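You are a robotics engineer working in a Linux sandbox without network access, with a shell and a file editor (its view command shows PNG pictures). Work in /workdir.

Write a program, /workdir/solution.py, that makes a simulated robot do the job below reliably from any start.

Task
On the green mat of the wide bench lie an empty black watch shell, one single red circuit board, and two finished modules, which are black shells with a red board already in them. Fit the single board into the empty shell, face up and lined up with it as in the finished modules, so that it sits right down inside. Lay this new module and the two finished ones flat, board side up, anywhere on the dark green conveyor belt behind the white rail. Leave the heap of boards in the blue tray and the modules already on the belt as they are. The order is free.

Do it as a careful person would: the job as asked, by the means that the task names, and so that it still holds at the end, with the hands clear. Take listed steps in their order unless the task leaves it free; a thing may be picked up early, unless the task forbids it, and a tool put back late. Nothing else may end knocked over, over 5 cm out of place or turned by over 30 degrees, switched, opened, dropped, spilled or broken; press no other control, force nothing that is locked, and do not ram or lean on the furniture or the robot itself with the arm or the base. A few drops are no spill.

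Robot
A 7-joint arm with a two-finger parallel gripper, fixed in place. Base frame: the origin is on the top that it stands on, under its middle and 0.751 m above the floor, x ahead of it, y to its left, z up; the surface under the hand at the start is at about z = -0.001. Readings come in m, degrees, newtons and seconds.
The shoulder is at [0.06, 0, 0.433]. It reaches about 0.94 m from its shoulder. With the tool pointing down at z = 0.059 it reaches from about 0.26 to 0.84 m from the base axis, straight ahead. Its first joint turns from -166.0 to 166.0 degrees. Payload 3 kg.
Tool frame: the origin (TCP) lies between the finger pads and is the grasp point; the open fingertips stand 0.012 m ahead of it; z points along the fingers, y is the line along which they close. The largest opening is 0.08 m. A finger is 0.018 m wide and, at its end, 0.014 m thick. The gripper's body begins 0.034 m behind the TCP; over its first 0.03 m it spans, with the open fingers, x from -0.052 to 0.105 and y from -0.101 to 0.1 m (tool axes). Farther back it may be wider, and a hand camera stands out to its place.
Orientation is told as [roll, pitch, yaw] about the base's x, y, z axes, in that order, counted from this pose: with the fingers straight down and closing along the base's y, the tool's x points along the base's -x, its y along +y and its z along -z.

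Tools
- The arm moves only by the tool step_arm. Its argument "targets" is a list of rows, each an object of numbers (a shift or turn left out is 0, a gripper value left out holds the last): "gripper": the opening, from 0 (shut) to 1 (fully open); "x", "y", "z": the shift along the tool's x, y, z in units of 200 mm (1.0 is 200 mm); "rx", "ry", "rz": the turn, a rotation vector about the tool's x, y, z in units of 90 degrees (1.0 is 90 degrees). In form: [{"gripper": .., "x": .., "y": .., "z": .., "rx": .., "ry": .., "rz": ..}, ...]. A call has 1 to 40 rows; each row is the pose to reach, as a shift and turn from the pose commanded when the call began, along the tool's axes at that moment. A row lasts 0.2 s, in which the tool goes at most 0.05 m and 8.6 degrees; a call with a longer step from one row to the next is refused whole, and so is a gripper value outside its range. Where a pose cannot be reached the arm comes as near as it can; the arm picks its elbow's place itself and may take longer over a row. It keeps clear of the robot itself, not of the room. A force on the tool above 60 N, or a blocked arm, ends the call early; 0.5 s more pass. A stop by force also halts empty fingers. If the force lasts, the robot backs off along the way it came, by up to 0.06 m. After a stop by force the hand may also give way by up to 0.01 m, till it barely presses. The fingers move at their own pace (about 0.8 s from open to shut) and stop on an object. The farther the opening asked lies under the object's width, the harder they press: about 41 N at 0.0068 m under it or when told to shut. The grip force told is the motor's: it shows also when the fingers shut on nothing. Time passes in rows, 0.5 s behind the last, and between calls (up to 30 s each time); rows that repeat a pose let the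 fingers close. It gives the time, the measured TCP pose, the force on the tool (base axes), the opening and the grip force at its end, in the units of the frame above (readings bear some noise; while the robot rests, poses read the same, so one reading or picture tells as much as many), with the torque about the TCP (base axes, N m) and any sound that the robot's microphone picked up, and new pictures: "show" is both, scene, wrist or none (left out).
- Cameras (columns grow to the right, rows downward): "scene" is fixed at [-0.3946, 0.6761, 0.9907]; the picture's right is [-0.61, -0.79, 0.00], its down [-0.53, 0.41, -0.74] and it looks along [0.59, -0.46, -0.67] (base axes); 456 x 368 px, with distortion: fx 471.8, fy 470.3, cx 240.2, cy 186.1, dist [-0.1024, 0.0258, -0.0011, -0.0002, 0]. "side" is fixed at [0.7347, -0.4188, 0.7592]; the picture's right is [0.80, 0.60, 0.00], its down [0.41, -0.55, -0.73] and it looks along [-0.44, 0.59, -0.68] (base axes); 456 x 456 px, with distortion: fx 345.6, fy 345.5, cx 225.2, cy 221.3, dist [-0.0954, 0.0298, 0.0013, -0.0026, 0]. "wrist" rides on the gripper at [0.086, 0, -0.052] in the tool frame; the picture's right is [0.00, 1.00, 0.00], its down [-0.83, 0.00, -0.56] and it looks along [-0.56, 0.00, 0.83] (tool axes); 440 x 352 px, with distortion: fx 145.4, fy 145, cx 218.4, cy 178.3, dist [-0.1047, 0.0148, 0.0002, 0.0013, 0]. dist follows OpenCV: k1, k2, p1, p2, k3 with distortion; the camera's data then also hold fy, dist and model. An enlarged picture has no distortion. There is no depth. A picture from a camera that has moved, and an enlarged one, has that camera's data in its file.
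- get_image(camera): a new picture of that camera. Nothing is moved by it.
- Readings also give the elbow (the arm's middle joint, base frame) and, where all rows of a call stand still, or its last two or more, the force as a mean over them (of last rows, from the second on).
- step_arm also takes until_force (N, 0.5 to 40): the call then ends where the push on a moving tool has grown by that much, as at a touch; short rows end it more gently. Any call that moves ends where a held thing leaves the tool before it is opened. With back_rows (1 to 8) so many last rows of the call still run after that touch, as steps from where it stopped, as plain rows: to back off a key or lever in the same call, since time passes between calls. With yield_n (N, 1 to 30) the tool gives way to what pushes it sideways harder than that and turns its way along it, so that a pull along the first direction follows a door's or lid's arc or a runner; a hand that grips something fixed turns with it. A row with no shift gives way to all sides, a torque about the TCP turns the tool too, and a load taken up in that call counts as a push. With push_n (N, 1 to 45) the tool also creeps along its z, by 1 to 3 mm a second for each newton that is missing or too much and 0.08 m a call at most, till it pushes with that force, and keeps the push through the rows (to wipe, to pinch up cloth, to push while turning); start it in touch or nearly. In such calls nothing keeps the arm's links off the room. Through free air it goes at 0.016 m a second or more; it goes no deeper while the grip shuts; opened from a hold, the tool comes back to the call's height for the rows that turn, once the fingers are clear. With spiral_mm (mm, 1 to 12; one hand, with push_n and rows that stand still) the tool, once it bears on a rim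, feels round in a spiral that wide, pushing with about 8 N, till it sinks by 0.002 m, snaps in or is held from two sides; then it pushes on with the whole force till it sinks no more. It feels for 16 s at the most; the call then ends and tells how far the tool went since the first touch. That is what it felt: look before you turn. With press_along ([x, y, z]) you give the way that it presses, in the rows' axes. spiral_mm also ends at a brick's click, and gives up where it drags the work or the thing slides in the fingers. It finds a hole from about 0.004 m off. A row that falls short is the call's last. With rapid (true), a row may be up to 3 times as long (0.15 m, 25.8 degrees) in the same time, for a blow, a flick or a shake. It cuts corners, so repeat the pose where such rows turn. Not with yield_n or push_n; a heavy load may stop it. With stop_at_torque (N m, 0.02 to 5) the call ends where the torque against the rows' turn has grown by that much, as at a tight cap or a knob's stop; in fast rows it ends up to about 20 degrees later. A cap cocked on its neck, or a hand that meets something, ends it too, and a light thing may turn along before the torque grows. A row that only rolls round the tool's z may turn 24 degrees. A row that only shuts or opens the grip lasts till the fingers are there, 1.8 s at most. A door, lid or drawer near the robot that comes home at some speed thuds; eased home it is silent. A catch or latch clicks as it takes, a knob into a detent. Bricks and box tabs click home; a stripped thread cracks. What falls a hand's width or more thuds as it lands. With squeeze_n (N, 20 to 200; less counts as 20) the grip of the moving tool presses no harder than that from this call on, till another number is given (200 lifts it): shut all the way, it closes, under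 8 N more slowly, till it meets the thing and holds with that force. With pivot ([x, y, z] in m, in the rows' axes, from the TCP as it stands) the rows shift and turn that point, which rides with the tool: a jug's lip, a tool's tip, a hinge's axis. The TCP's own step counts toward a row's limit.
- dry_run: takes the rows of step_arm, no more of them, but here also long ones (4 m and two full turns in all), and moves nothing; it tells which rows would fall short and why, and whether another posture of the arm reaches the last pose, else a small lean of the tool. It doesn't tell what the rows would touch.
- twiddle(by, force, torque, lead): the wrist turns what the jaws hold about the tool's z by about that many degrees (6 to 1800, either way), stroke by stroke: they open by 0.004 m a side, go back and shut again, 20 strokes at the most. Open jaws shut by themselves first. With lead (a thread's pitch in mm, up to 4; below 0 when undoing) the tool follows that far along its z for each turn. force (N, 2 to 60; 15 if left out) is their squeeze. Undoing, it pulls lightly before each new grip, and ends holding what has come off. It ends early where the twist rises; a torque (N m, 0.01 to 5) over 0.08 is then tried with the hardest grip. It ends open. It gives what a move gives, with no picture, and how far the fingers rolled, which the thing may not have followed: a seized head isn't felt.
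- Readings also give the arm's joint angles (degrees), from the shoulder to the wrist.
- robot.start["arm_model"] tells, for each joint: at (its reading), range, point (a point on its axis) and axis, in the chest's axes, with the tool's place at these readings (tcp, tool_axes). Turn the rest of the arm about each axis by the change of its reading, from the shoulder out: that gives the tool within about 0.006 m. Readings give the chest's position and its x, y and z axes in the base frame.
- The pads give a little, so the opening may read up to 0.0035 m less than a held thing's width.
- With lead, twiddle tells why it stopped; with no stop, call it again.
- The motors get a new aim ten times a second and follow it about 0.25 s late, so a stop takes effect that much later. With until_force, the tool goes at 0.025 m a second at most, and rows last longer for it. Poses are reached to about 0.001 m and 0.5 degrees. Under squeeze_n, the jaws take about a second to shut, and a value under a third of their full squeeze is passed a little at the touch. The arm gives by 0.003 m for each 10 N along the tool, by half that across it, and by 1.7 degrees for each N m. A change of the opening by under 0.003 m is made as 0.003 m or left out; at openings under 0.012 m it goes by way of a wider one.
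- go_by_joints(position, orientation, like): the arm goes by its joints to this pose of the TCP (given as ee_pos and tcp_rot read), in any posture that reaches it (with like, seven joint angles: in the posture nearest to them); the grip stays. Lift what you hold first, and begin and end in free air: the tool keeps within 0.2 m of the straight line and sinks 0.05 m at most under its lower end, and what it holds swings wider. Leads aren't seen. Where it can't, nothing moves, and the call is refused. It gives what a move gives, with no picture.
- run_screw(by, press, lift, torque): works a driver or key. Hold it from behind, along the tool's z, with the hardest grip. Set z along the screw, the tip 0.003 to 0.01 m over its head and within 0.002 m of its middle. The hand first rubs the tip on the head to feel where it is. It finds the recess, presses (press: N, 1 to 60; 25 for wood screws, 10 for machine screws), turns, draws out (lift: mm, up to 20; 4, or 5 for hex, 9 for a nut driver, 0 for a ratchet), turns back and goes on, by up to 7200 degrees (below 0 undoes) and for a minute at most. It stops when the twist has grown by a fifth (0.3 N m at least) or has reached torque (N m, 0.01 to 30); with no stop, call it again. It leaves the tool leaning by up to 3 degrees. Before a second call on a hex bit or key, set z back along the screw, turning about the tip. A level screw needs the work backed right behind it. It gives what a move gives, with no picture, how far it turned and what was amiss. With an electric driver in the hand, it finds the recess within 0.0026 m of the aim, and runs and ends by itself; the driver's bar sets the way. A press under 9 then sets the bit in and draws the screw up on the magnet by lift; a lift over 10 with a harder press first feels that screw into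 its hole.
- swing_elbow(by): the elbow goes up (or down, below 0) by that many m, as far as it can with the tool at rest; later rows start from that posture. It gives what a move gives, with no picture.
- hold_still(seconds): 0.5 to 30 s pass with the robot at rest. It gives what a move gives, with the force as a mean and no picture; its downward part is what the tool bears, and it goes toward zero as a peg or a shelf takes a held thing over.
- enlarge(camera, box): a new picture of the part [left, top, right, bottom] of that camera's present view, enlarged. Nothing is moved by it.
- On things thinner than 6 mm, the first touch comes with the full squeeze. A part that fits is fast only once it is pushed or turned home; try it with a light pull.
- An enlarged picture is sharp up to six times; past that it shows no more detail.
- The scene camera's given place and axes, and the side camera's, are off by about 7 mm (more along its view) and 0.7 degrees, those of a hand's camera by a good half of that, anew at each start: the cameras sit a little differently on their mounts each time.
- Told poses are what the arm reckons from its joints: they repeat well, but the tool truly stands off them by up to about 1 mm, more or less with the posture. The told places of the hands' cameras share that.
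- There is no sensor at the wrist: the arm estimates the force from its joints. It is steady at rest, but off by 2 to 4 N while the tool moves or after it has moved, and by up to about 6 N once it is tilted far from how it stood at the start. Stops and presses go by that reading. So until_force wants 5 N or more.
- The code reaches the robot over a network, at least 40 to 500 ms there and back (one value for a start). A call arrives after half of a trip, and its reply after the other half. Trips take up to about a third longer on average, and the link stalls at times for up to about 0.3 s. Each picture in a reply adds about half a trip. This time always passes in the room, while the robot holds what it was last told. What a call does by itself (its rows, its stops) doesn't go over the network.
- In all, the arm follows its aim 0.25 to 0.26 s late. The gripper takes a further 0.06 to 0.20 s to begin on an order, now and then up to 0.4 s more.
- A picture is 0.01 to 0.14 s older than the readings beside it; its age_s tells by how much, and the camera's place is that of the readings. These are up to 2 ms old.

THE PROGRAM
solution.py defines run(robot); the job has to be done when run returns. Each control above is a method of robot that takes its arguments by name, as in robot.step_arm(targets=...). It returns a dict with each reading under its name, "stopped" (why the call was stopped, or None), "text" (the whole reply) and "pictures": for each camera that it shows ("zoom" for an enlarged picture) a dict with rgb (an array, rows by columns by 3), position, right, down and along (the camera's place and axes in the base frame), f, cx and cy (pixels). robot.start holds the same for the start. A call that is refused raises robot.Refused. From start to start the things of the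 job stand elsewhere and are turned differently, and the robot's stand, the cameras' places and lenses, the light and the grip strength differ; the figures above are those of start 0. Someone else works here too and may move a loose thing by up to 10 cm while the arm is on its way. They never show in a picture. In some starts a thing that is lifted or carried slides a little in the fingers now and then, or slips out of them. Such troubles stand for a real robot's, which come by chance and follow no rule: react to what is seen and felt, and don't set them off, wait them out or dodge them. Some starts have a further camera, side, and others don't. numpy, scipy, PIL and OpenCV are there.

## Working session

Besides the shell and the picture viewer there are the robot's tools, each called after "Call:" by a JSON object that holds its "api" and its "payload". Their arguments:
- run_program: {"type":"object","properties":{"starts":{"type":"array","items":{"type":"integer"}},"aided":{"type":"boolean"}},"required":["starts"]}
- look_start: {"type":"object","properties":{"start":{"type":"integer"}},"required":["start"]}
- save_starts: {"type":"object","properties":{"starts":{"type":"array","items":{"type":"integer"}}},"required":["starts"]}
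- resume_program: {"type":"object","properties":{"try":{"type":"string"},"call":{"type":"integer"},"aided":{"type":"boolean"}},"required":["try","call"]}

Start 0 reads:
time: 0.0
ee_pos: [0.454, 0.1711, 0.2245]
tcp_rot: [0.0, 0.0, 0.0]
wrist_force: [0.0, 0.0, 0.0]
moment: [0.0, 0.0, 0.0]
opening: 0.0799
finger_force: 0.1
joint angles: [23.7, 3.7, -0.2, 151.0, 0.0, 25.4, 23.5]
elbow: [0.154, 0.041, 0.7432]
chest position: [-0.0, 0.0001, 0.4329]
chest axes: [[1.0, -0.0005, 0.0], [0.0005, 1.0, 0.0], [0.0, 0.0, 1.0]]
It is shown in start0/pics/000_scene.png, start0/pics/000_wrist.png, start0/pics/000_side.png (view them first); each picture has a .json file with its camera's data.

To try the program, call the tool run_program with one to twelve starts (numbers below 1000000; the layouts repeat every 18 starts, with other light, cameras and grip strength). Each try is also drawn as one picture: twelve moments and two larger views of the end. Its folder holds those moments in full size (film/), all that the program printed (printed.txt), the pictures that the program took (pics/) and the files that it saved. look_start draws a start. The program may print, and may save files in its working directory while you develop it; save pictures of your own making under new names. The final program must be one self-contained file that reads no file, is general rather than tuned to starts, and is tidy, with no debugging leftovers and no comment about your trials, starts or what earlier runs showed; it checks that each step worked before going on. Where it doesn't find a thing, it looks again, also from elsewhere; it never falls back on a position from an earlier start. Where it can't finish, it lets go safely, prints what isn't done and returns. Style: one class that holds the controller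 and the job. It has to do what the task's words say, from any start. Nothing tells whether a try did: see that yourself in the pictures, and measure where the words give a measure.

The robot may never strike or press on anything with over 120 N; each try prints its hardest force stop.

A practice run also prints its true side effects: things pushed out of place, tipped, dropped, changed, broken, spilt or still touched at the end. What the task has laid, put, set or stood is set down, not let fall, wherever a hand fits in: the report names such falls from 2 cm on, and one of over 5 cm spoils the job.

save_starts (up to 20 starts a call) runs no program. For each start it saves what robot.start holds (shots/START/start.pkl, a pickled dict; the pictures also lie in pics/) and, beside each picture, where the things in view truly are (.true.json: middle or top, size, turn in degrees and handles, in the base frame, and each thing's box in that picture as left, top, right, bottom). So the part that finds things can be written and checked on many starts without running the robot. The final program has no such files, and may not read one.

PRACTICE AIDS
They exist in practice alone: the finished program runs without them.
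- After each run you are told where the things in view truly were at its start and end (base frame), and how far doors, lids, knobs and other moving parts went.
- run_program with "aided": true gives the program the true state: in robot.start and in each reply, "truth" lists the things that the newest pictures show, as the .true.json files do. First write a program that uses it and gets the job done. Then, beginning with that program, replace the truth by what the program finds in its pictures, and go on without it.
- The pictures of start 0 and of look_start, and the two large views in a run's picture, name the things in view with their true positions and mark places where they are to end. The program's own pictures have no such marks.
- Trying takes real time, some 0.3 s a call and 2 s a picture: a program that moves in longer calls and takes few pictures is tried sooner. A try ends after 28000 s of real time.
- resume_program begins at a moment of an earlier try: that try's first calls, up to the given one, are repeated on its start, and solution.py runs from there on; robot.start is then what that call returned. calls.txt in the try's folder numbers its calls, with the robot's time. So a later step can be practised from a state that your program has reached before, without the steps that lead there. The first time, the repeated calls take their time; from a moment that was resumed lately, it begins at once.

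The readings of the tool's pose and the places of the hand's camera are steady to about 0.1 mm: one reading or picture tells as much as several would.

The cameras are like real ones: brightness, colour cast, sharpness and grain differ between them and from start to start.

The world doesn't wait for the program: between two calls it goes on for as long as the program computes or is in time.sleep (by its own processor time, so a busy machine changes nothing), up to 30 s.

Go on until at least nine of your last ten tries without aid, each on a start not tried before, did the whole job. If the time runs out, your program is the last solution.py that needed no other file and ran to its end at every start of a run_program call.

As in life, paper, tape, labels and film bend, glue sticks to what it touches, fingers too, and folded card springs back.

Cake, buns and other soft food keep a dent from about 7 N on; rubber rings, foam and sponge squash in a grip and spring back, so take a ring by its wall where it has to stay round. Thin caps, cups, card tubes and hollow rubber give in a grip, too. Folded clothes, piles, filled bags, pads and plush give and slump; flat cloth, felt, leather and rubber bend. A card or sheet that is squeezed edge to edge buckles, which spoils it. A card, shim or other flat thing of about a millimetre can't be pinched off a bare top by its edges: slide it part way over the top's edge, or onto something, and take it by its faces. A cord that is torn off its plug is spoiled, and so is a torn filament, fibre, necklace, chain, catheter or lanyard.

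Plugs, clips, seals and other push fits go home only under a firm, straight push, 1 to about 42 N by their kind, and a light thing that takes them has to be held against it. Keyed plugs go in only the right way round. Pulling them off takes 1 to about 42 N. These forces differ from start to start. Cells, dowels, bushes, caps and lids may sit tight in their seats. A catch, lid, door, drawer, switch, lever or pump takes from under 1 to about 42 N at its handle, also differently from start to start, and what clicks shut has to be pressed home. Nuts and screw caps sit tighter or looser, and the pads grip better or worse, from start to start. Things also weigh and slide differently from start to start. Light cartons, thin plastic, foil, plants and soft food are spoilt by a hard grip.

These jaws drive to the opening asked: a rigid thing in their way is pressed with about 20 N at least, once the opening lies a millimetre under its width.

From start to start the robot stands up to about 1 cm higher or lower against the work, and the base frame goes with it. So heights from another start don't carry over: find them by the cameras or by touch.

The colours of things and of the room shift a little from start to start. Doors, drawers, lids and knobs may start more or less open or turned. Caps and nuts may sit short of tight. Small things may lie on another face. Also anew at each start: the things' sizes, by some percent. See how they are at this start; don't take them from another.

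```bash
cd /workdir; ls -laR . | head -50; cat start0/pics/*.json; nproc; python3 -c "import cv2, scipy, numpy; print(cv2.__version__, scipy.__version__, numpy.__version__)"
```

```text
.:
total 16
drwxr-xr-x  4 agent agent 4096 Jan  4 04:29 .
drwxr-xr-x 22 root  root  4096 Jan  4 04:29 ..
drwxr-xr-x  2 agent agent 4096 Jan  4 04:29 pics
drwxr-xr-x  3 agent agent 4096 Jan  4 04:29 start0

./pics:
total 8
drwxr-xr-x 2 agent agent 4096 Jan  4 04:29 .
drwxr-xr-x 4 agent agent 4096 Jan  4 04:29 ..

./start0:
total 12
drwxr-xr-x 3 agent agent 4096 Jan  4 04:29 .
drwxr-xr-x 4 agent agent 4096 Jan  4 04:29 ..
drwxr-xr-x 2 agent agent 4096 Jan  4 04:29 pics

./start0/pics:
total 908
drwxr-xr-x 2 agent agent   4096 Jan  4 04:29 .
drwxr-xr-x 3 agent agent   4096 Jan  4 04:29 ..
-rw-r--r-- 1 agent agent    278 Jan  1  1970 000_scene.json
-rw-r--r-- 1 agent agent 309419 Jan  1  1970 000_scene.png
-rw-r--r-- 1 agent agent    275 Jan  1  1970 000_side.json
-rw-r--r-- 1 agent agent 339158 Jan  1  1970 000_side.png
-rw-r--r-- 1 agent agent    272 Jan  1  1970 000_wrist.json
-rw-r--r-- 1 agent agent 255243 Jan  1  1970 000_wrist.png
{"position": [-0.3946, 0.6761, 0.9907], "right": [-0.6132, -0.7899, 0.0], "down": [-0.5269, 0.409, -0.745], "along": [0.5885, -0.4568, -0.6671], "f": 471.8, "cx": 240.2, "cy": 186.1, "fy": 470.3, "dist": [-0.1024, 0.0258, -0.0011, -0.0002, 0], "model": "radial", "age_s": 0.051}{"position": [0.7347, -0.4188, 0.7592], "right": [0.8032, 0.5957, 0.0], "down": [0.4065, -0.5481, -0.731], "along": [-0.4355, 0.5871, -0.6824], "f": 345.6, "cx": 225.2, "cy": 221.3, "fy": 345.5, "dist": [-0.0954, 0.0298, 0.0013, -0.0026, 0], "model": "radial", "age_s": 0.08}{"position": [0.3665, 0.1717, 0.2762], "right": [0.001, 1.0, 0.0014], "down": [0.8269, -0.0016, 0.5624], "along":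 [0.5624, 0.0006, -0.8269], "f": 145.4, "cx": 218.4, "cy": 178.3, "fy": 145.0, "dist": [-0.1047, 0.0148, 0.0002, 0.0013, 0], "model": "radial", "age_s": 0.039}2
4.12.0 1.16.1 2.3.5
```

View /workdir/start0/pics/000_scene.png

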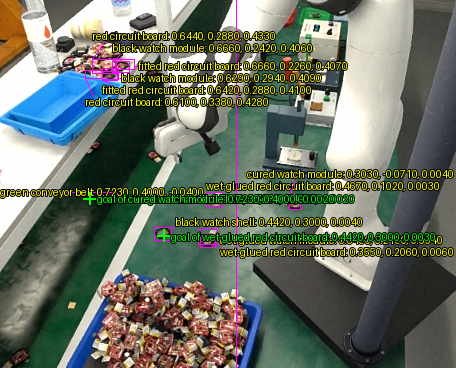

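View /workdir/start0/pics/000_wrist.png

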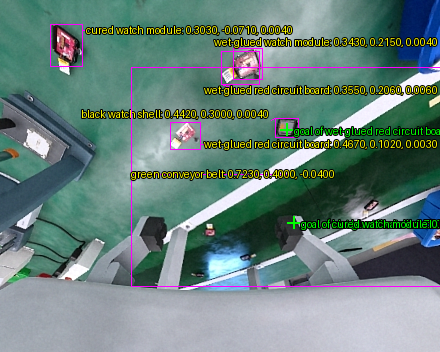

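View /workdir/start0/pics/000_side.png

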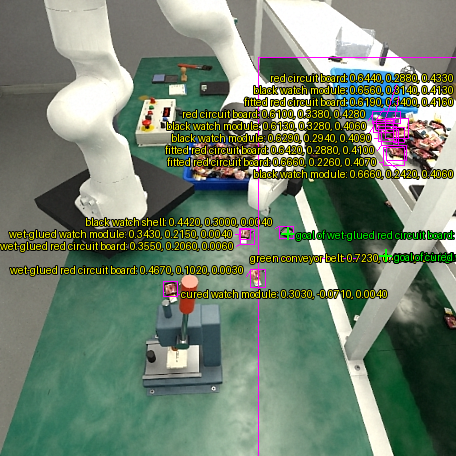

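Call:
{"api": "save_starts", "payload": {"starts": [0,1,2,3,4,5,6,7,8,9,10,11,12,13,14,15,16,17]}}

```text
shots/0: start.pkl, pics/000_scene.true.json, pics/000_wrist.true.json, pics/000_side.true.json
shots/1: start.pkl, pics/000_scene.true.json, pics/000_wrist.true.json, pics/000_side.true.json
shots/2: start.pkl, pics/000_scene.true.json, pics/000_wrist.true.json, pics/000_side.true.json
shots/3: start.pkl, pics/000_scene.true.json, pics/000_wrist.true.json, pics/000_side.true.json
shots/4: start.pkl, pics/000_scene.true.json, pics/000_wrist.true.json, pics/000_side.true.json
shots/5: start.pkl, pics/000_scene.true.json, pics/000_wrist.true.json, pics/000_side.true.json
shots/6: start.pkl, pics/000_scene.true.json, pics/000_wrist.true.json, pics/000_side.true.json
shots/7: start.pkl, pics/000_scene.true.json, pics/000_wrist.true.json, pics/000_side.true.json
shots/8: start.pkl, pics/000_scene.true.json, pics/000_wrist.true.json, pics/000_side.true.json
shots/9: start.pkl, pics/000_scene.true.json, pics/000_wrist.true.json, pics/000_side.true.json
shots/10: start.pkl, pics/000_scene.true.json, pics/000_wrist.true.json, pics/000_side.true.json
shots/11: start.pkl, pics/000_scene.true.json, pics/000_wrist.true.json, pics/000_side.true.json
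shots/12: start.pkl, pics/000_scene.true.json, pics/000_wrist.true.json, pics/000_side.true.json
shots/13: start.pkl, pics/000_scene.true.json, pics/000_wrist.true.json, pics/000_side.true.json
shots/14: start.pkl, pics/000_scene.true.json, pics/000_wrist.true.json, pics/000_side.true.json
shots/15: start.pkl, pics/000_scene.true.json, pics/000_wrist.true.json, pics/000_side.true.json
shots/16: start.pkl, pics/000_scene.true.json, pics/000_wrist.true.json, pics/000_side.true.json
shots/17: start.pkl, pics/000_scene.true.json, pics/000_wrist.true.json, pics/000_side.true.json
```

```bash
cd /workdir; ls shots/0 shots/0/pics; cat shots/0/pics/000_wrist.true.json; echo; cat shots/0/pics/000_side.true.json; echo; python3 -c "
import pickle
d=pickle.load(open('shots/0/start.pkl','rb'))
for k,v in d.items():
    if k=='pictures':
        for c,p in v.items():
            print(c,{a:(b if a!='rgb' else b.shape) for a,b in p.items()})
    else: print(k,v)
"
```

```text
shots/0:
pics
start.pkl

shots/0/pics:
000_scene.json
000_scene.png
000_scene.true.json
000_side.json
000_side.png
000_side.true.json
000_wrist.json
000_wrist.png
000_wrist.true.json
{"time_s": 0.0, "things": [{"name": "wet-glued red circuit board", "centre": [0.467, 0.102, 0.003], "size": [0.058, 0.041, 0.01], "yaw": -50.0, "tilt": 2, "foot_top_z": [-0.003, 0.01], "box": [170, 122, 200, 149]}, {"name": "work shell", "top": [0.442, 0.3, 0.003], "size": [0.034, 0.028], "yaw": 87.0}, {"name": "black watch shell", "centre": [0.442, 0.3, 0.004], "size": [0.039, 0.033, 0.009], "yaw": 87.0, "tilt": 0, "foot_top_z": [-0.001, 0.008], "box": [275, 118, 298, 137]}, {"name": "green conveyor belt", "centre": [0.723, 0.4, -0.04], "size": [3.6, 0.353, 0.07], "yaw": -50.0, "tilt": 0, "foot_top_z": [-0.075, -0.005], "box": [131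, 67, 449, 286]}, {"name": "wet-glued watch module", "centre": [0.343, 0.215, 0.004], "size": [0.039, 0.033, 0.009], "yaw": -64.0, "tilt": 0, "foot_top_z": [-0.001, 0.008], "box": [233, 48, 262, 79]}, {"name": "cured watch module", "centre": [0.303, -0.071, 0.004], "size": [0.039, 0.033, 0.009], "yaw": -38.0, "tilt": 0, "foot_top_z": [-0.001, 0.008], "box": [50, 24, 82, 66]}, {"name": "wet-glued red circuit board", "centre": [0.355, 0.206, 0.006], "size": [0.058, 0.041, 0.01], "yaw": -64.0, "tilt": 0, "foot_top_z": [0.001, 0.011], "box": [221, 51, 259, 84]}, {"name": "black watch module", "centre": [0.629, 0.294, 0.409], "size": [0.039, 0.033, 0.009], "yaw": -57.0, "tilt": 14, "foot_top_z": [0.401, 0.418]}, {"name": "fitted red circuit board", "centre": [0.642, 0.288, 0.41], "size": [0.056, 0.041, 0.006], "yaw": -57.0, "tilt": 14, "foot_top_z": [0.402, 0.417]}, {"name": "fitted red circuit board", "centre": [0.666, 0.226, 0.407], "size": [0.06, 0.041, 0.01], "yaw": -62.0, "tilt": 0, "foot_top_z": [0.403, 0.412]}, {"name": "black watch module", "centre": [0.613, 0.328, 0.406], "size": [0.039, 0.033, 0.009], "yaw": 31.0, "tilt": 0, "foot_top_z": [0.401, 0.41]}, {"name": "black watch module", "centre": [0.666, 0.242, 0.406], "size": [0.039, 0.033, 0.009], "yaw": -62.0, "tilt": 0, "foot_top_z": [0.401, 0.41]}, {"name": "red circuit board", "centre": [0.61, 0.338, 0.428], "size": [0.059, 0.041, 0.016], "yaw": 153.0, "tilt": 31, "foot_top_z": [0.404, 0.453]}, {"name": "fitted red circuit board", "centre": [0.619, 0.34, 0.416], "size": [0.054, 0.039, 0.022], "yaw": 31.0, "tilt": 0, "foot_top_z": [0.405, 0.427]}, {"name": "black watch module", "centre": [0.656, 0.314, 0.413], "size": [0.039, 0.033, 0.009], "yaw": -55.0, "tilt": 20, "foot_top_z": [0.401, 0.424]}, {"name": "red circuit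 board", "centre": [0.644, 0.288, 0.433], "size": [0.055, 0.042, 0.021], "yaw": 100.0, "tilt": 26, "foot_top_z": [0.412, 0.453]}]}
{"time_s": 0.0, "things": [{"name": "wet-glued red circuit board", "centre": [0.467, 0.102, 0.003], "size": [0.058, 0.041, 0.01], "yaw": -50.0, "tilt": 2, "foot_top_z": [-0.003, 0.01], "box": [250, 269, 265, 287]}, {"name": "work shell", "top": [0.442, 0.3, 0.003], "size": [0.034, 0.028], "yaw": 87.0}, {"name": "black watch shell", "centre": [0.442, 0.3, 0.004], "size": [0.039, 0.033, 0.009], "yaw": 87.0, "tilt": 0, "foot_top_z": [-0.001, 0.008], "box": [279, 226, 293, 238]}, {"name": "green conveyor belt", "centre": [0.723, 0.4, -0.04], "size": [3.6, 0.353, 0.07], "yaw": -50.0, "tilt": 0, "foot_top_z": [-0.075, -0.005], "box": [258, 57, 461, 463]}, {"name": "wet-glued watch module", "centre": [0.343, 0.215, 0.004], "size": [0.039, 0.033, 0.009], "yaw": -64.0, "tilt": 0, "foot_top_z": [-0.001, 0.008], "box": [239, 228, 250, 239]}, {"name": "cured watch module", "centre": [0.303, -0.071, 0.004], "size": [0.039, 0.033, 0.009], "yaw": -38.0, "tilt": 0, "foot_top_z": [-0.001, 0.008], "box": [163, 281, 177, 296]}, {"name": "wet-glued red circuit board", "centre": [0.355, 0.206, 0.006], "size": [0.058, 0.041, 0.01], "yaw": -64.0, "tilt": 0, "foot_top_z": [0.001, 0.011], "box": [240, 229, 254, 244]}, {"name": "black watch module", "centre": [0.629, 0.294, 0.409], "size": [0.039, 0.033, 0.009], "yaw": -57.0, "tilt": 14, "foot_top_z": [0.401, 0.418], "box": [378, 126, 396, 141]}, {"name": "fitted red circuit board", "centre": [0.642, 0.288, 0.41], "size": [0.056, 0.041, 0.006], "yaw": -57.0, "tilt": 14, "foot_top_z": [0.402, 0.417], "box": [381, 129, 398, 145]}, {"name": "fitted red circuit board", "centre": [0.666, 0.226, 0.407], "size": [0.06, 0.041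, 0.01], "yaw": -62.0, "tilt": 0, "foot_top_z": [0.403, 0.412], "box": [383, 147, 404, 165]}, {"name": "black watch module", "centre": [0.613, 0.328, 0.406], "size": [0.039, 0.033, 0.009], "yaw": 31.0, "tilt": 0, "foot_top_z": [0.401, 0.41], "box": [373, 121, 393, 132]}, {"name": "black watch module", "centre": [0.666, 0.242, 0.406], "size": [0.039, 0.033, 0.009], "yaw": -62.0, "tilt": 0, "foot_top_z": [0.401, 0.41], "box": [386, 145, 406, 160]}, {"name": "red circuit board", "centre": [0.61, 0.338, 0.428], "size": [0.059, 0.041, 0.016], "yaw": 153.0, "tilt": 31, "foot_top_z": [0.404, 0.453], "box": [372, 111, 400, 123]}, {"name": "fitted red circuit board", "centre": [0.619, 0.34, 0.416], "size": [0.054, 0.039, 0.022], "yaw": 31.0, "tilt": 0, "foot_top_z": [0.405, 0.427], "box": [376, 119, 393, 129]}, {"name": "black watch module", "centre": [0.656, 0.314, 0.413], "size": [0.039, 0.033, 0.009], "yaw": -55.0, "tilt": 20, "foot_top_z": [0.401, 0.424], "box": [393, 127, 404, 142]}, {"name": "red circuit board", "centre": [0.644, 0.288, 0.433], "size": [0.055, 0.042, 0.021], "yaw": 100.0, "tilt": 26, "foot_top_z": [0.412, 0.453], "box": [385, 118, 408, 138]}]}
stopped None
text time: 0.0
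ee_pos: [0.454, 0.1711, 0.2245]
tcp_rot: [0.0, 0.0, 0.0]
wrist_force: [0.0, 0.0, 0.0]
moment: [0.0, 0.0, 0.0]
opening: 0.0799
finger_force: 0.1
joint angles: [23.7, 3.7, -0.2, 151.0, 0.0, 25.4, 23.5]
elbow: [0.154, 0.041, 0.7432]
chest position: [-0.0, 0.0001, 0.4329]
chest axes: [[1.0, -0.0005, 0.0], [0.0005, 1.0, 0.0], [0.0, 0.0, 1.0]]
time 0.0
ee_pos [0.454, 0.1711, 0.2245]
tcp_rot [0.0, 0.0, 0.0]
wrist_force [0.0, 0.0, 0.0]
moment [0.0, 0.0, 0.0]
opening 0.0799
finger_force 0.1
joint angles [23.7, 3.7, -0.2, 151.0, 0.0, 25.4, 23.5]
elbow [0.154, 0.041, 0.7432]
chest position [-0.0, 0.0001, 0.4329]
chest axes [[1.0, -0.0005, 0.0], [0.0005, 1.0, 0.0], [0.0, 0.0, 1.0]]
scene {'position': array([-0.3946,  0.6761,  0.9907]), 'right': array([-0.6132, -0.7899,  0.    ]), 'down': array([-0.5269,  0.409 , -0.745 ]), 'along': array([ 0.5885, -0.4568, -0.6671]), 'f': 471.8, 'cx': 240.2, 'cy': 186.1, 'fy': 470.3, 'dist': array([-0.1024,  0.0258, -0.0011, -0.0002,  0.    ]), 'model': 'radial', 'age_s': 0.051, 'rgb': (368, 456, 3)}
wrist {'position': array([0.3665, 0.1717, 0.2762]), 'right': array([0.001 , 1.    , 0.0014]), 'down': array([ 0.8269, -0.0016,  0.5624]), 'along': array([ 5.624e-01,  6.000e-04, -8.269e-01]), 'f': 145.4, 'cx': 218.4, 'cy': 178.3, 'fy': 145.0, 'dist': array([-0.1047,  0.0148,  0.0002,  0.0013,  0.    ]), 'model': 'radial', 'age_s': 0.039, 'rgb': (352, 440, 3)}
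side {'position': array([ 0.7347, -0.4188,  0.7592]), 'right': array([0.8032, 0.5957, 0.    ]), 'down': array([ 0.4065, -0.5481, -0.731 ]), 'along': array([-0.4355,  0.5871, -0.6824]), 'f': 345.6, 'cx': 225.2, 'cy': 221.3, 'fy': 345.5, 'dist': array([-0.0954,  0.0298,  0.0013, -0.0026,  0.    ]), 'model': 'radial', 'age_s': 0.08, 'rgb': (456, 456, 3)}
arm_model {'at': [23.75, 3.66, -0.24, 150.96, 0.03, 25.37, 23.5], 'range': [[-164.0, 164.0], [-99.0, 99.0], [-164.0, 164.0], [6.0, 174.0], [-164.0, 164.0], [-33.0, 179.0], [-209.0, 119.0]], 'point': [[0.06, 0.0, 0.0], [0.06, 0.0, 0.0], [0.0785, 0.0081, 0.3154], [0.154, 0.041, 0.3101], [0.3732, 0.1363, -0.0015], [0.3732, 0.1363, -0.0015], [0.454, 0.1714, -0.1085]], 'axis': [[0.0, 0.0, 1.0], [-0.4027, 0.9153, 0.0], [0.0584, 0.0257, 0.998], [-0.399, 0.917, -0.0003], [0.3931, 0.1708, -0.9035], [-0.3985, 0.9172, 0.0], [0.0002, 0.0, -1.0]], 'slides': [False, False, False, False, False, False, False], 'tcp': [0.454, 0.1714, -0.2085], 'tool_axes': [[-1.0, 0.0003, -0.0002], [0.0003, 1.0, 0.0], [0.0002, 0.0, -1.0]]}
```

```bash
cd /workdir; cat > tools_show.py <<'E'
import pickle,json,sys,numpy as np
for s in range(18):
    d=pickle.load(open(f'shots/{s}/start.pkl','rb'))
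    print('---',s,d['ee_pos'],d['tcp_rot'],list(d['pictures'].keys()), d['joint angles'])
    seen=set()
    for c in d['pictures']:
        t=json.load(open(f'shots/{s}/pics/000_{c}.true.json'))
        for th in t['things']:
            p=th.get('centre',th.get('top'))
            k=(th['name'],tuple(p))
            if k in seen or p[2]>0.2: continue
            seen.add(k)
            print('  ',th['name'],p,th['size'],th['yaw'],th.get('tilt'),th.get('foot_top_z'))
E
python3 tools_show.py
```

```text
--- 0 [0.454, 0.1711, 0.2245] [0.0, 0.0, 0.0] ['scene', 'wrist', 'side'] [23.7, 3.7, -0.2, 151.0, 0.0, 25.4, 23.5]
   wet-glued red circuit board [0.467, 0.102, 0.003] [0.058, 0.041, 0.01] -50.0 2 [-0.003, 0.01]
   work shell [0.442, 0.3, 0.003] [0.034, 0.028] 87.0 None None
   black watch shell [0.442, 0.3, 0.004] [0.039, 0.033, 0.009] 87.0 0 [-0.001, 0.008]
   green conveyor belt [0.723, 0.4, -0.04] [3.6, 0.353, 0.07] -50.0 0 [-0.075, -0.005]
   wet-glued watch module [0.343, 0.215, 0.004] [0.039, 0.033, 0.009] -64.0 0 [-0.001, 0.008]
   cured watch module [0.303, -0.071, 0.004] [0.039, 0.033, 0.009] -38.0 0 [-0.001, 0.008]
   wet-glued red circuit board [0.355, 0.206, 0.006] [0.058, 0.041, 0.01] -64.0 0 [0.001, 0.011]
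--- 1 [0.3216, 0.2845, 0.2906] [0.0, 0.1, 0.0] ['scene', 'wrist', 'side'] [46.5, -13.6, 1.0, 157.5, 0.4, 36.1, 47.2]
   wet-glued red circuit board [0.453, 0.161, -0.004] [0.058, 0.041, 0.01] -47.0 2 [-0.011, 0.002]
   work shell [0.452, 0.304, -0.004] [0.034, 0.028] 94.0 None None
   black watch shell [0.452, 0.304, -0.004] [0.039, 0.033, 0.009] 94.0 0 [-0.008, 0.001]
   green conveyor belt [0.693, 0.471, -0.047] [3.6, 0.353, 0.07] -47.0 0 [-0.082, -0.012]
   wet-glued watch module [0.323, 0.267, -0.004] [0.039, 0.033, 0.009] -61.0 0 [-0.008, 0.001]
   cured watch module [0.297, -0.02, -0.004] [0.039, 0.033, 0.009] -35.0 0 [-0.008, 0.001]
   wet-glued red circuit board [0.336, 0.259, -0.001] [0.058, 0.041, 0.01] -61.0 0 [-0.007, 0.004]
   heaped red circuit board [0.15, 0.398, 0.077] [0.062, 0.048, 0.01] 10.0 18 [0.064, 0.089]
   heaped red circuit board [0.138, 0.407, 0.081] [0.058, 0.041, 0.01] 115.0 12 [0.068, 0.093]
   heaped red circuit board [0.176, 0.442, 0.066] [0.06, 0.041, 0.01] 56.0 155 [0.049, 0.083]
   heaped red circuit board [0.209, 0.469, 0.062] [0.059, 0.041, 0.016] -104.0 22 [0.042, 0.083]
   heaped red circuit board [0.202, 0.49, 0.083] [0.054, 0.039, 0.022] 85.0 18 [0.066, 0.101]
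--- 2 [0.4318, -0.2207, 0.3106] [0.0, 0.0, 0.1] ['scene', 'wrist', 'side'] [-29.7, -8.7, -1.1, 148.5, -0.3, 40.2, -30.6]
   wet-glued red circuit board [0.524, -0.045, 0.002] [0.058, 0.041, 0.01] -136.0 2 [-0.005, 0.008]
   work shell [0.728, 0.005, 0.002] [0.034, 0.028] -110.0 None None
   black watch shell [0.728, 0.005, 0.002] [0.039, 0.033, 0.009] -110.0 0 [-0.002, 0.007]
   green conveyor belt [0.838, -0.279, -0.041] [3.6, 0.353, 0.07] -136.0 0 [-0.077, -0.006]
   wet-glued watch module [0.627, 0.087, 0.002] [0.039, 0.033, 0.009] -150.0 0 [-0.002, 0.007]
   cured watch module [0.339, 0.106, 0.002] [0.039, 0.033, 0.009] -124.0 0 [-0.002, 0.007]
--- 3 [0.3606, -0.3247, 0.2981] [0.0, 0.1, 0.1] ['scene', 'wrist', 'side'] [-45.6, -5.5, -1.7, 147.2, -0.3, 38.3, -47.1]
   wet-glued red circuit board [0.509, -0.117, -0.005] [0.058, 0.041, 0.01] -140.0 2 [-0.011, 0.002]
   work shell [0.706, -0.101, -0.005] [0.034, 0.028] 54.0 None None
   black watch shell [0.706, -0.101, -0.004] [0.039, 0.033, 0.009] 54.0 0 [-0.009, 0.0]
   green conveyor belt [0.806, -0.373, -0.048] [3.6, 0.353, 0.07] -140.0 0 [-0.083, -0.013]
   wet-glued watch module [0.622, 0.008, -0.004] [0.039, 0.033, 0.009] -154.0 0 [-0.009, 0.0]
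   cured watch module [0.336, 0.048, -0.004] [0.039, 0.033, 0.009] -128.0 0 [-0.009, 0.0]
--- 4 [0.2839, 0.4547, 0.3086] [0.0, 0.0, 0.0] ['scene', 'wrist', 'side'] [63.8, 3.0, 0.0, 134.6, 0.0, 42.4, 63.8]
   wet-glued red circuit board [0.432, 0.206, 0.003] [0.058, 0.041, 0.01] -39.0 2 [-0.003, 0.009]
   work shell [0.364, 0.382, 0.003] [0.034, 0.028] 65.0 None None
   black watch shell [0.364, 0.382, 0.003] [0.039, 0.033, 0.009] 65.0 0 [-0.001, 0.008]
   green conveyor belt [0.624, 0.548, -0.04] [3.6, 0.353, 0.07] -39.0 0 [-0.075, -0.005]
   wet-glued watch module [0.288, 0.291, 0.003] [0.039, 0.033, 0.009] -53.0 0 [-0.001, 0.008]
   cured watch module [0.305, 0.003, 0.003] [0.039, 0.033, 0.009] -27.0 0 [-0.001, 0.008]
   heaped red circuit board [0.165, 0.527, 0.079] [0.047, 0.041, 0.021] -76.0 138 [0.051, 0.107]
   heaped red circuit board [0.21, 0.537, 0.068] [0.056, 0.041, 0.006] 1.0 16 [0.056, 0.08]
   heaped red circuit board [0.136, 0.494, 0.09] [0.054, 0.039, 0.022] 93.0 18 [0.073, 0.108]
   heaped red circuit board [0.173, 0.573, 0.077] [0.055, 0.042, 0.021] -107.0 167 [0.059, 0.095]
   heaped red circuit board [0.156, 0.512, 0.075] [0.055, 0.042, 0.021] 71.0 162 [0.055, 0.094]
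--- 5 [0.4711, 0.1161, 0.2624] [0.0, 0.0, 0.1] ['scene', 'wrist', 'side'] [14.3, -2.8, 1.5, 151.1, 0.1, 31.7, 15.6]
   wet-glued red circuit board [0.524, -0.047, 0.002] [0.058, 0.041, 0.01] -136.0 2 [-0.005, 0.008]
   work shell [0.753, -0.036, 0.002] [0.034, 0.028] 60.0 None None
   black watch shell [0.753, -0.036, 0.002] [0.039, 0.033, 0.009] 60.0 0 [-0.002, 0.007]
   green conveyor belt [0.837, -0.283, -0.041] [3.6, 0.353, 0.07] -136.0 0 [-0.076, -0.006]
   wet-glued watch module [0.628, 0.085, 0.002] [0.039, 0.033, 0.009] -150.0 0 [-0.002, 0.007]
   cured watch module [0.341, 0.106, 0.002] [0.039, 0.033, 0.009] -124.0 0 [-0.002, 0.007]
   bonded red circuit board [0.339, 0.091, 0.005] [0.058, 0.041, 0.01] -124.0 0 [-0.001, 0.01]
   wet-glued red circuit board [0.621, 0.072, 0.005] [0.058, 0.041, 0.01] -150.0 0 [-0.001, 0.01]Traceback (most recent call last):
  File "/workdir/tools_show.py", line 13, in <module>
    print('  ',th['name'],p,th['size'],th['yaw'],th.get('tilt'),th.get('foot_top_z'))
                            ~~^^^^^^^^
KeyError: 'size'
```

```bash
cd /workdir; mkdir -p v; python3 -c "
import pickle,numpy as np,cv2
for cam in ['scene','wrist','side']:
  for part in range(2):
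    ims=[]
    for s in range(part*9,part*9+9):
        d=pickle.load(open(f'shots/{s}/start.pkl','rb'))
        im=d['pictures'][cam]['rgb'][:,:,::-1].copy()
        cv2.putText(im,str(s),(5,20),0,0.7,(0,255,255),2)
        ims.append(im)
    h=max(i.shape[0] for i in ims);w=max(i.shape[1] for i in ims)
    ims=[np.pad(i,((0,h-i.shape[0]),(0,w-i.shape[1]),(0,0))) for i in ims]
    cv2.imwrite(f'v/{cam}{part}.png',np.vstack([np.hstack(ims[r*3:r*3+3]) for r in range(3)]))
"
```

```text
(no output)
```

```bash
cd /workdir; sed -i "s/th\['size'\],th\['yaw'\]/th.get('size'),th.get('yaw')/; s/if k in seen or p\[2\]>0.2/if k in seen or p[2]>0.2 or 'heaped' in th['name'] or 'work shell' in th['name']/" tools_show.py; python3 tools_show.py | tail -n +40
```

```text
   wet-glued red circuit board [0.621, 0.072, 0.005] [0.058, 0.041, 0.01] -150.0 0 [-0.001, 0.01]
   ram of the press [0.215, -0.052, 0.154] None None None None
--- 6 [0.2861, 0.3108, 0.2382] [0.1, -0.1, 0.0] ['scene', 'wrist', 'side'] [50.8, -5.0, 3.3, 159.2, 0.6, 25.7, 53.5]
   wet-glued red circuit board [0.413, 0.34, 0.003] [0.058, 0.041, 0.01] -88.0 2 [-0.003, 0.01]
   black watch shell [0.524, 0.515, 0.004] [0.039, 0.033, 0.009] -52.0 0 [-0.001, 0.008]
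   green conveyor belt [0.797, 0.415, -0.04] [3.6, 0.353, 0.07] -88.0 0 [-0.075, -0.005]
   wet-glued watch module [0.385, 0.505, 0.004] [0.039, 0.033, 0.009] -102.0 0 [-0.001, 0.008]
   cured watch module [0.176, 0.305, 0.004] [0.039, 0.033, 0.009] -76.0 0 [-0.001, 0.008]
   ram of the press [0.21, 0.106, 0.155] None None None None
   bonded red circuit board [0.186, 0.294, 0.006] [0.058, 0.041, 0.01] -76.0 0 [0.001, 0.011]
   slide table of the press [0.198, 0.106, 0.022] None None None None
   wet-glued red circuit board [0.389, 0.491, 0.006] [0.058, 0.041, 0.01] -102.0 0 [0.001, 0.011]
--- 7 [0.2239, 0.4263, 0.3028] [0.0, 0.0, 0.1] ['scene', 'wrist', 'side'] [66.4, -3.9, 2.6, 144.4, 0.2, 39.5, 68.7]
   wet-glued red circuit board [0.43, 0.289, -0.001] [0.058, 0.041, 0.01] -91.0 2 [-0.007, 0.005]
   black watch shell [0.527, 0.459, 0.0] [0.039, 0.033, 0.009] 31.0 0 [-0.005, 0.004]
   green conveyor belt [0.817, 0.347, -0.044] [3.6, 0.353, 0.07] -91.0 0 [-0.079, -0.009]
   wet-glued watch module [0.409, 0.455, 0.0] [0.039, 0.033, 0.009] -105.0 0 [-0.005, 0.004]
   cured watch module [0.192, 0.265, 0.0] [0.039, 0.033, 0.009] -79.0 0 [-0.005, 0.004]
   bonded red circuit board [0.202, 0.253, 0.002] [0.058, 0.041, 0.01] -79.0 0 [-0.003, 0.007]
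   wet-glued red circuit board [0.413, 0.441, 0.002] [0.058, 0.041, 0.01] -105.0 0 [-0.003, 0.007]
--- 8 [0.307, 0.2989, 0.2987] [0.0, 0.0, 0.0] ['scene', 'wrist', 'side'] [47.8, -14.6, 2.8, 157.0, 1.2, 37.6, 49.6]
   wet-glued red circuit board [0.453, 0.146, -0.005] [0.058, 0.041, 0.01] -46.0 2 [-0.011, 0.001]
   black watch shell [0.439, 0.315, -0.004] [0.039, 0.033, 0.009] -123.0 0 [-0.009, 0.0]
   green conveyor belt [0.69, 0.459, -0.048] [3.6, 0.353, 0.07] -46.0 0 [-0.083, -0.013]
   wet-glued watch module [0.322, 0.25, -0.004] [0.039, 0.033, 0.009] -60.0 0 [-0.009, 0.0]
   cured watch module [0.3, -0.038, -0.004] [0.039, 0.033, 0.009] -34.0 0 [-0.009, 0.0]
--- 9 [0.5274, -0.1767, 0.2369] [-0.1, -0.1, 0.3] ['scene', 'wrist', 'side'] [-19.3, 10.8, -1.4, 137.7, 0.4, 31.4, -21.3]
   wet-glued red circuit board [0.311, -0.396, -0.003] [0.058, 0.041, 0.01] 179.0 2 [-0.01, 0.003]
   black watch shell [0.469, -0.512, -0.003] [0.039, 0.033, 0.009] 163.0 0 [-0.007, 0.002]
   green conveyor belt [0.365, -0.785, -0.046] [3.6, 0.353, 0.07] 179.0 0 [-0.082, -0.011]
   wet-glued watch module [0.478, -0.378, -0.003] [0.039, 0.033, 0.009] 165.0 0 [-0.007, 0.002]
   cured watch module [0.29, -0.158, -0.003] [0.039, 0.033, 0.009] -169.0 0 [-0.007, 0.002]
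--- 10 [0.3813, 0.2998, 0.2392] [0.0, 0.0, 0.0] ['scene', 'wrist', 'side'] [43.0, 2.5, 0.0, 149.1, 0.0, 28.3, 43.0]
   wet-glued red circuit board [0.414, 0.325, 0.001] [0.058, 0.041, 0.01] -91.0 2 [-0.005, 0.007]
   black watch shell [0.533, 0.427, 0.002] [0.039, 0.033, 0.009] -105.0 0 [-0.003, 0.006]
   green conveyor belt [0.802, 0.382, -0.042] [3.6, 0.353, 0.07] -91.0 0 [-0.077, -0.007]
   wet-glued watch module [0.394, 0.491, 0.002] [0.039, 0.033, 0.009] -105.0 0 [-0.003, 0.006]
   cured watch module [0.176, 0.301, 0.002] [0.039, 0.033, 0.009] -79.0 0 [-0.003, 0.006]
   ram of the press [0.201, 0.101, 0.153] None None None None
   wet-glued red circuit board [0.398, 0.476, 0.004] [0.058, 0.041, 0.01] -105.0 0 [-0.001, 0.009]
   bonded red circuit board [0.186, 0.29, 0.004] [0.058, 0.041, 0.01] -79.0 0 [-0.001, 0.009]
--- 11 [0.4364, -0.2997, 0.273] [0.0, 0.0, 0.0] ['scene', 'wrist', 'side'] [-36.7, 3.5, -1.8, 140.7, 0.2, 35.7, -38.7]
   wet-glued red circuit board [0.53, -0.055, 0.0] [0.058, 0.041, 0.01] -131.0 2 [-0.007, 0.006]
   black watch shell [0.74, 0.014, 0.0] [0.039, 0.033, 0.009] 95.0 0 [-0.004, 0.005]
   green conveyor belt [0.862, -0.264, -0.044] [3.6, 0.353, 0.07] -131.0 0 [-0.079, -0.008]
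   wet-glued watch module [0.622, 0.085, 0.0] [0.039, 0.033, 0.009] -145.0 0 [-0.004, 0.005]
   cured watch module [0.334, 0.081, 0.0] [0.039, 0.033, 0.009] -119.0 0 [-0.004, 0.005]
--- 12 [0.3251, -0.2767, 0.3171] [-0.1, 0.0, 0.0] ['scene', 'wrist', 'side'] [-45.6, -18.1, -0.7, 157.0, -0.4, 41.1, -46.0]
   wet-glued red circuit board [0.452, -0.391, 0.0] [0.058, 0.041, 0.01] -83.0 2 [-0.007, 0.006]
   black watch shell [0.54, -0.242, 0.0] [0.039, 0.033, 0.009] 63.0 0 [-0.004, 0.005]
   green conveyor belt [0.829, -0.285, -0.043] [3.6, 0.353, 0.07] -83.0 0 [-0.078, -0.008]
   wet-glued watch module [0.41, -0.229, 0.0] [0.039, 0.033, 0.009] -97.0 0 [-0.004, 0.005]
   cured watch module [0.219, -0.445, 0.0] [0.039, 0.033, 0.009] -71.0 0 [-0.004, 0.005]
   wet-glued red circuit board [0.416, -0.243, 0.003] [0.058, 0.041, 0.01] -97.0 0 [-0.003, 0.008]
--- 13 [0.472, 0.1519, 0.2717] [-0.1, 0.1, 0.1] ['scene', 'wrist', 'side'] [19.3, -2.4, 1.0, 148.6, 0.0, 33.9, 20.1]
   wet-glued red circuit board [0.506, -0.039, -0.002] [0.058, 0.041, 0.01] -132.0 2 [-0.008, 0.005]
   black watch shell [0.673, 0.001, -0.001] [0.039, 0.033, 0.009] 137.0 0 [-0.006, 0.003]
   green conveyor belt [0.837, -0.25, -0.045] [3.6, 0.353, 0.07] -132.0 0 [-0.08, -0.01]
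   wet-glued watch module [0.6, 0.1, -0.001] [0.039, 0.033, 0.009] -146.0 0 [-0.006, 0.003]
   cured watch module [0.311, 0.099, -0.001] [0.039, 0.033, 0.009] -120.0 0 [-0.006, 0.003]
   wet-glued red circuit board [0.593, 0.086, 0.001] [0.058, 0.041, 0.01] -146.0 0 [-0.004, 0.006]
   bonded red circuit board [0.311, 0.084, 0.001] [0.058, 0.041, 0.01] -120.0 0 [-0.004, 0.006]
--- 14 [0.4838, 0.0435, 0.2828] [0.0, -0.1, 0.1] ['scene', 'wrist', 'side'] [3.1, -6.0, 2.8, 150.8, 0.4, 35.1, 5.4]
   wet-glued red circuit board [0.538, -0.052, 0.001] [0.058, 0.041, 0.01] -135.0 2 [-0.006, 0.007]
   black watch shell [0.736, -0.011, 0.001] [0.039, 0.033, 0.009] 102.0 0 [-0.003, 0.006]
   green conveyor belt [0.856, -0.282, -0.042] [3.6, 0.353, 0.07] -135.0 0 [-0.077, -0.007]
   wet-glued watch module [0.64, 0.081, 0.001] [0.039, 0.033, 0.009] -149.0 0 [-0.003, 0.006]
   cured watch module [0.351, 0.097, 0.001] [0.039, 0.033, 0.009] -123.0 0 [-0.003, 0.006]
   ram of the press [0.229, -0.064, 0.153] None None None None
   bonded red circuit board [0.35, 0.082, 0.003] [0.058, 0.041, 0.01] -123.0 0 [-0.002, 0.009]
   wet-glued red circuit board [0.632, 0.068, 0.003] [0.058, 0.041, 0.01] -149.0 0 [-0.002, 0.009]
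   slide table of the press [0.221, -0.055, 0.019] None None None None
--- 15 [0.4165, 0.2709, 0.2341] [0.0, -0.1, 0.1] ['scene', 'wrist', 'side'] [35.1, 4.4, 2.1, 147.7, -0.4, 27.8, 37.5]
   wet-glued red circuit board [0.414, 0.311, -0.001] [0.058, 0.041, 0.01] -91.0 2 [-0.007, 0.005]
   black watch shell [0.526, 0.434, -0.001] [0.039, 0.033, 0.009] -156.0 0 [-0.005, 0.004]
   green conveyor belt [0.802, 0.368, -0.044] [3.6, 0.353, 0.07] -91.0 0 [-0.079, -0.009]
   wet-glued watch module [0.394, 0.478, -0.001] [0.039, 0.033, 0.009] -105.0 0 [-0.005, 0.004]
   cured watch module [0.176, 0.288, -0.001] [0.039, 0.033, 0.009] -79.0 0 [-0.005, 0.004]
   ram of the press [0.2, 0.088, 0.151] None None None None
   wet-glued red circuit board [0.397, 0.463, 0.002] [0.058, 0.041, 0.01] -105.0 0 [-0.003, 0.007]
--- 16 [0.3143, 0.3593, 0.2471] [-0.1, 0.1, 0.0] ['scene', 'wrist', 'side'] [54.5, 1.5, 0.2, 148.8, 0.0, 29.8, 54.8]
   wet-glued red circuit board [0.449, 0.174, -0.004] [0.058, 0.041, 0.01] -40.0 2 [-0.011, 0.002]
   black watch shell [0.437, 0.327, -0.004] [0.039, 0.033, 0.009] -38.0 0 [-0.008, 0.001]
   green conveyor belt [0.651, 0.51, -0.048] [3.6, 0.353, 0.07] -40.0 0 [-0.083, -0.012]
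   wet-glued watch module [0.307, 0.264, -0.004] [0.039, 0.033, 0.009] -54.0 0 [-0.008, 0.001]
   cured watch module [0.316, -0.024, -0.004] [0.039, 0.033, 0.009] -28.0 0 [-0.008, 0.001]
--- 17 [0.2587, 0.4103, 0.2268] [0.0, 0.0, 0.0] ['scene', 'wrist', 'side'] [64.3, 6.6, -0.1, 146.0, 0.0, 27.3, 64.1]
   wet-glued red circuit board [0.455, 0.261, 0.001] [0.058, 0.041, 0.01] -93.0 2 [-0.005, 0.007]
   black watch shell [0.575, 0.417, 0.002] [0.039, 0.033, 0.009] 1.0 0 [-0.003, 0.006]
   green conveyor belt [0.845, 0.301, -0.042] [3.6, 0.353, 0.07] -93.0 0 [-0.077, -0.007]
   wet-glued watch module [0.442, 0.429, 0.002] [0.039, 0.033, 0.009] -107.0 0 [-0.003, 0.006]
   cured watch module [0.216, 0.249, 0.002] [0.039, 0.033, 0.009] -81.0 0 [-0.003, 0.006]
   bonded red circuit board [0.225, 0.237, 0.004] [0.058, 0.041, 0.01] -81.0 0 [-0.001, 0.009]
   wet-glued red circuit board [0.445, 0.414, 0.004] [0.058, 0.041, 0.01] -107.0 0 [-0.001, 0.009]
```

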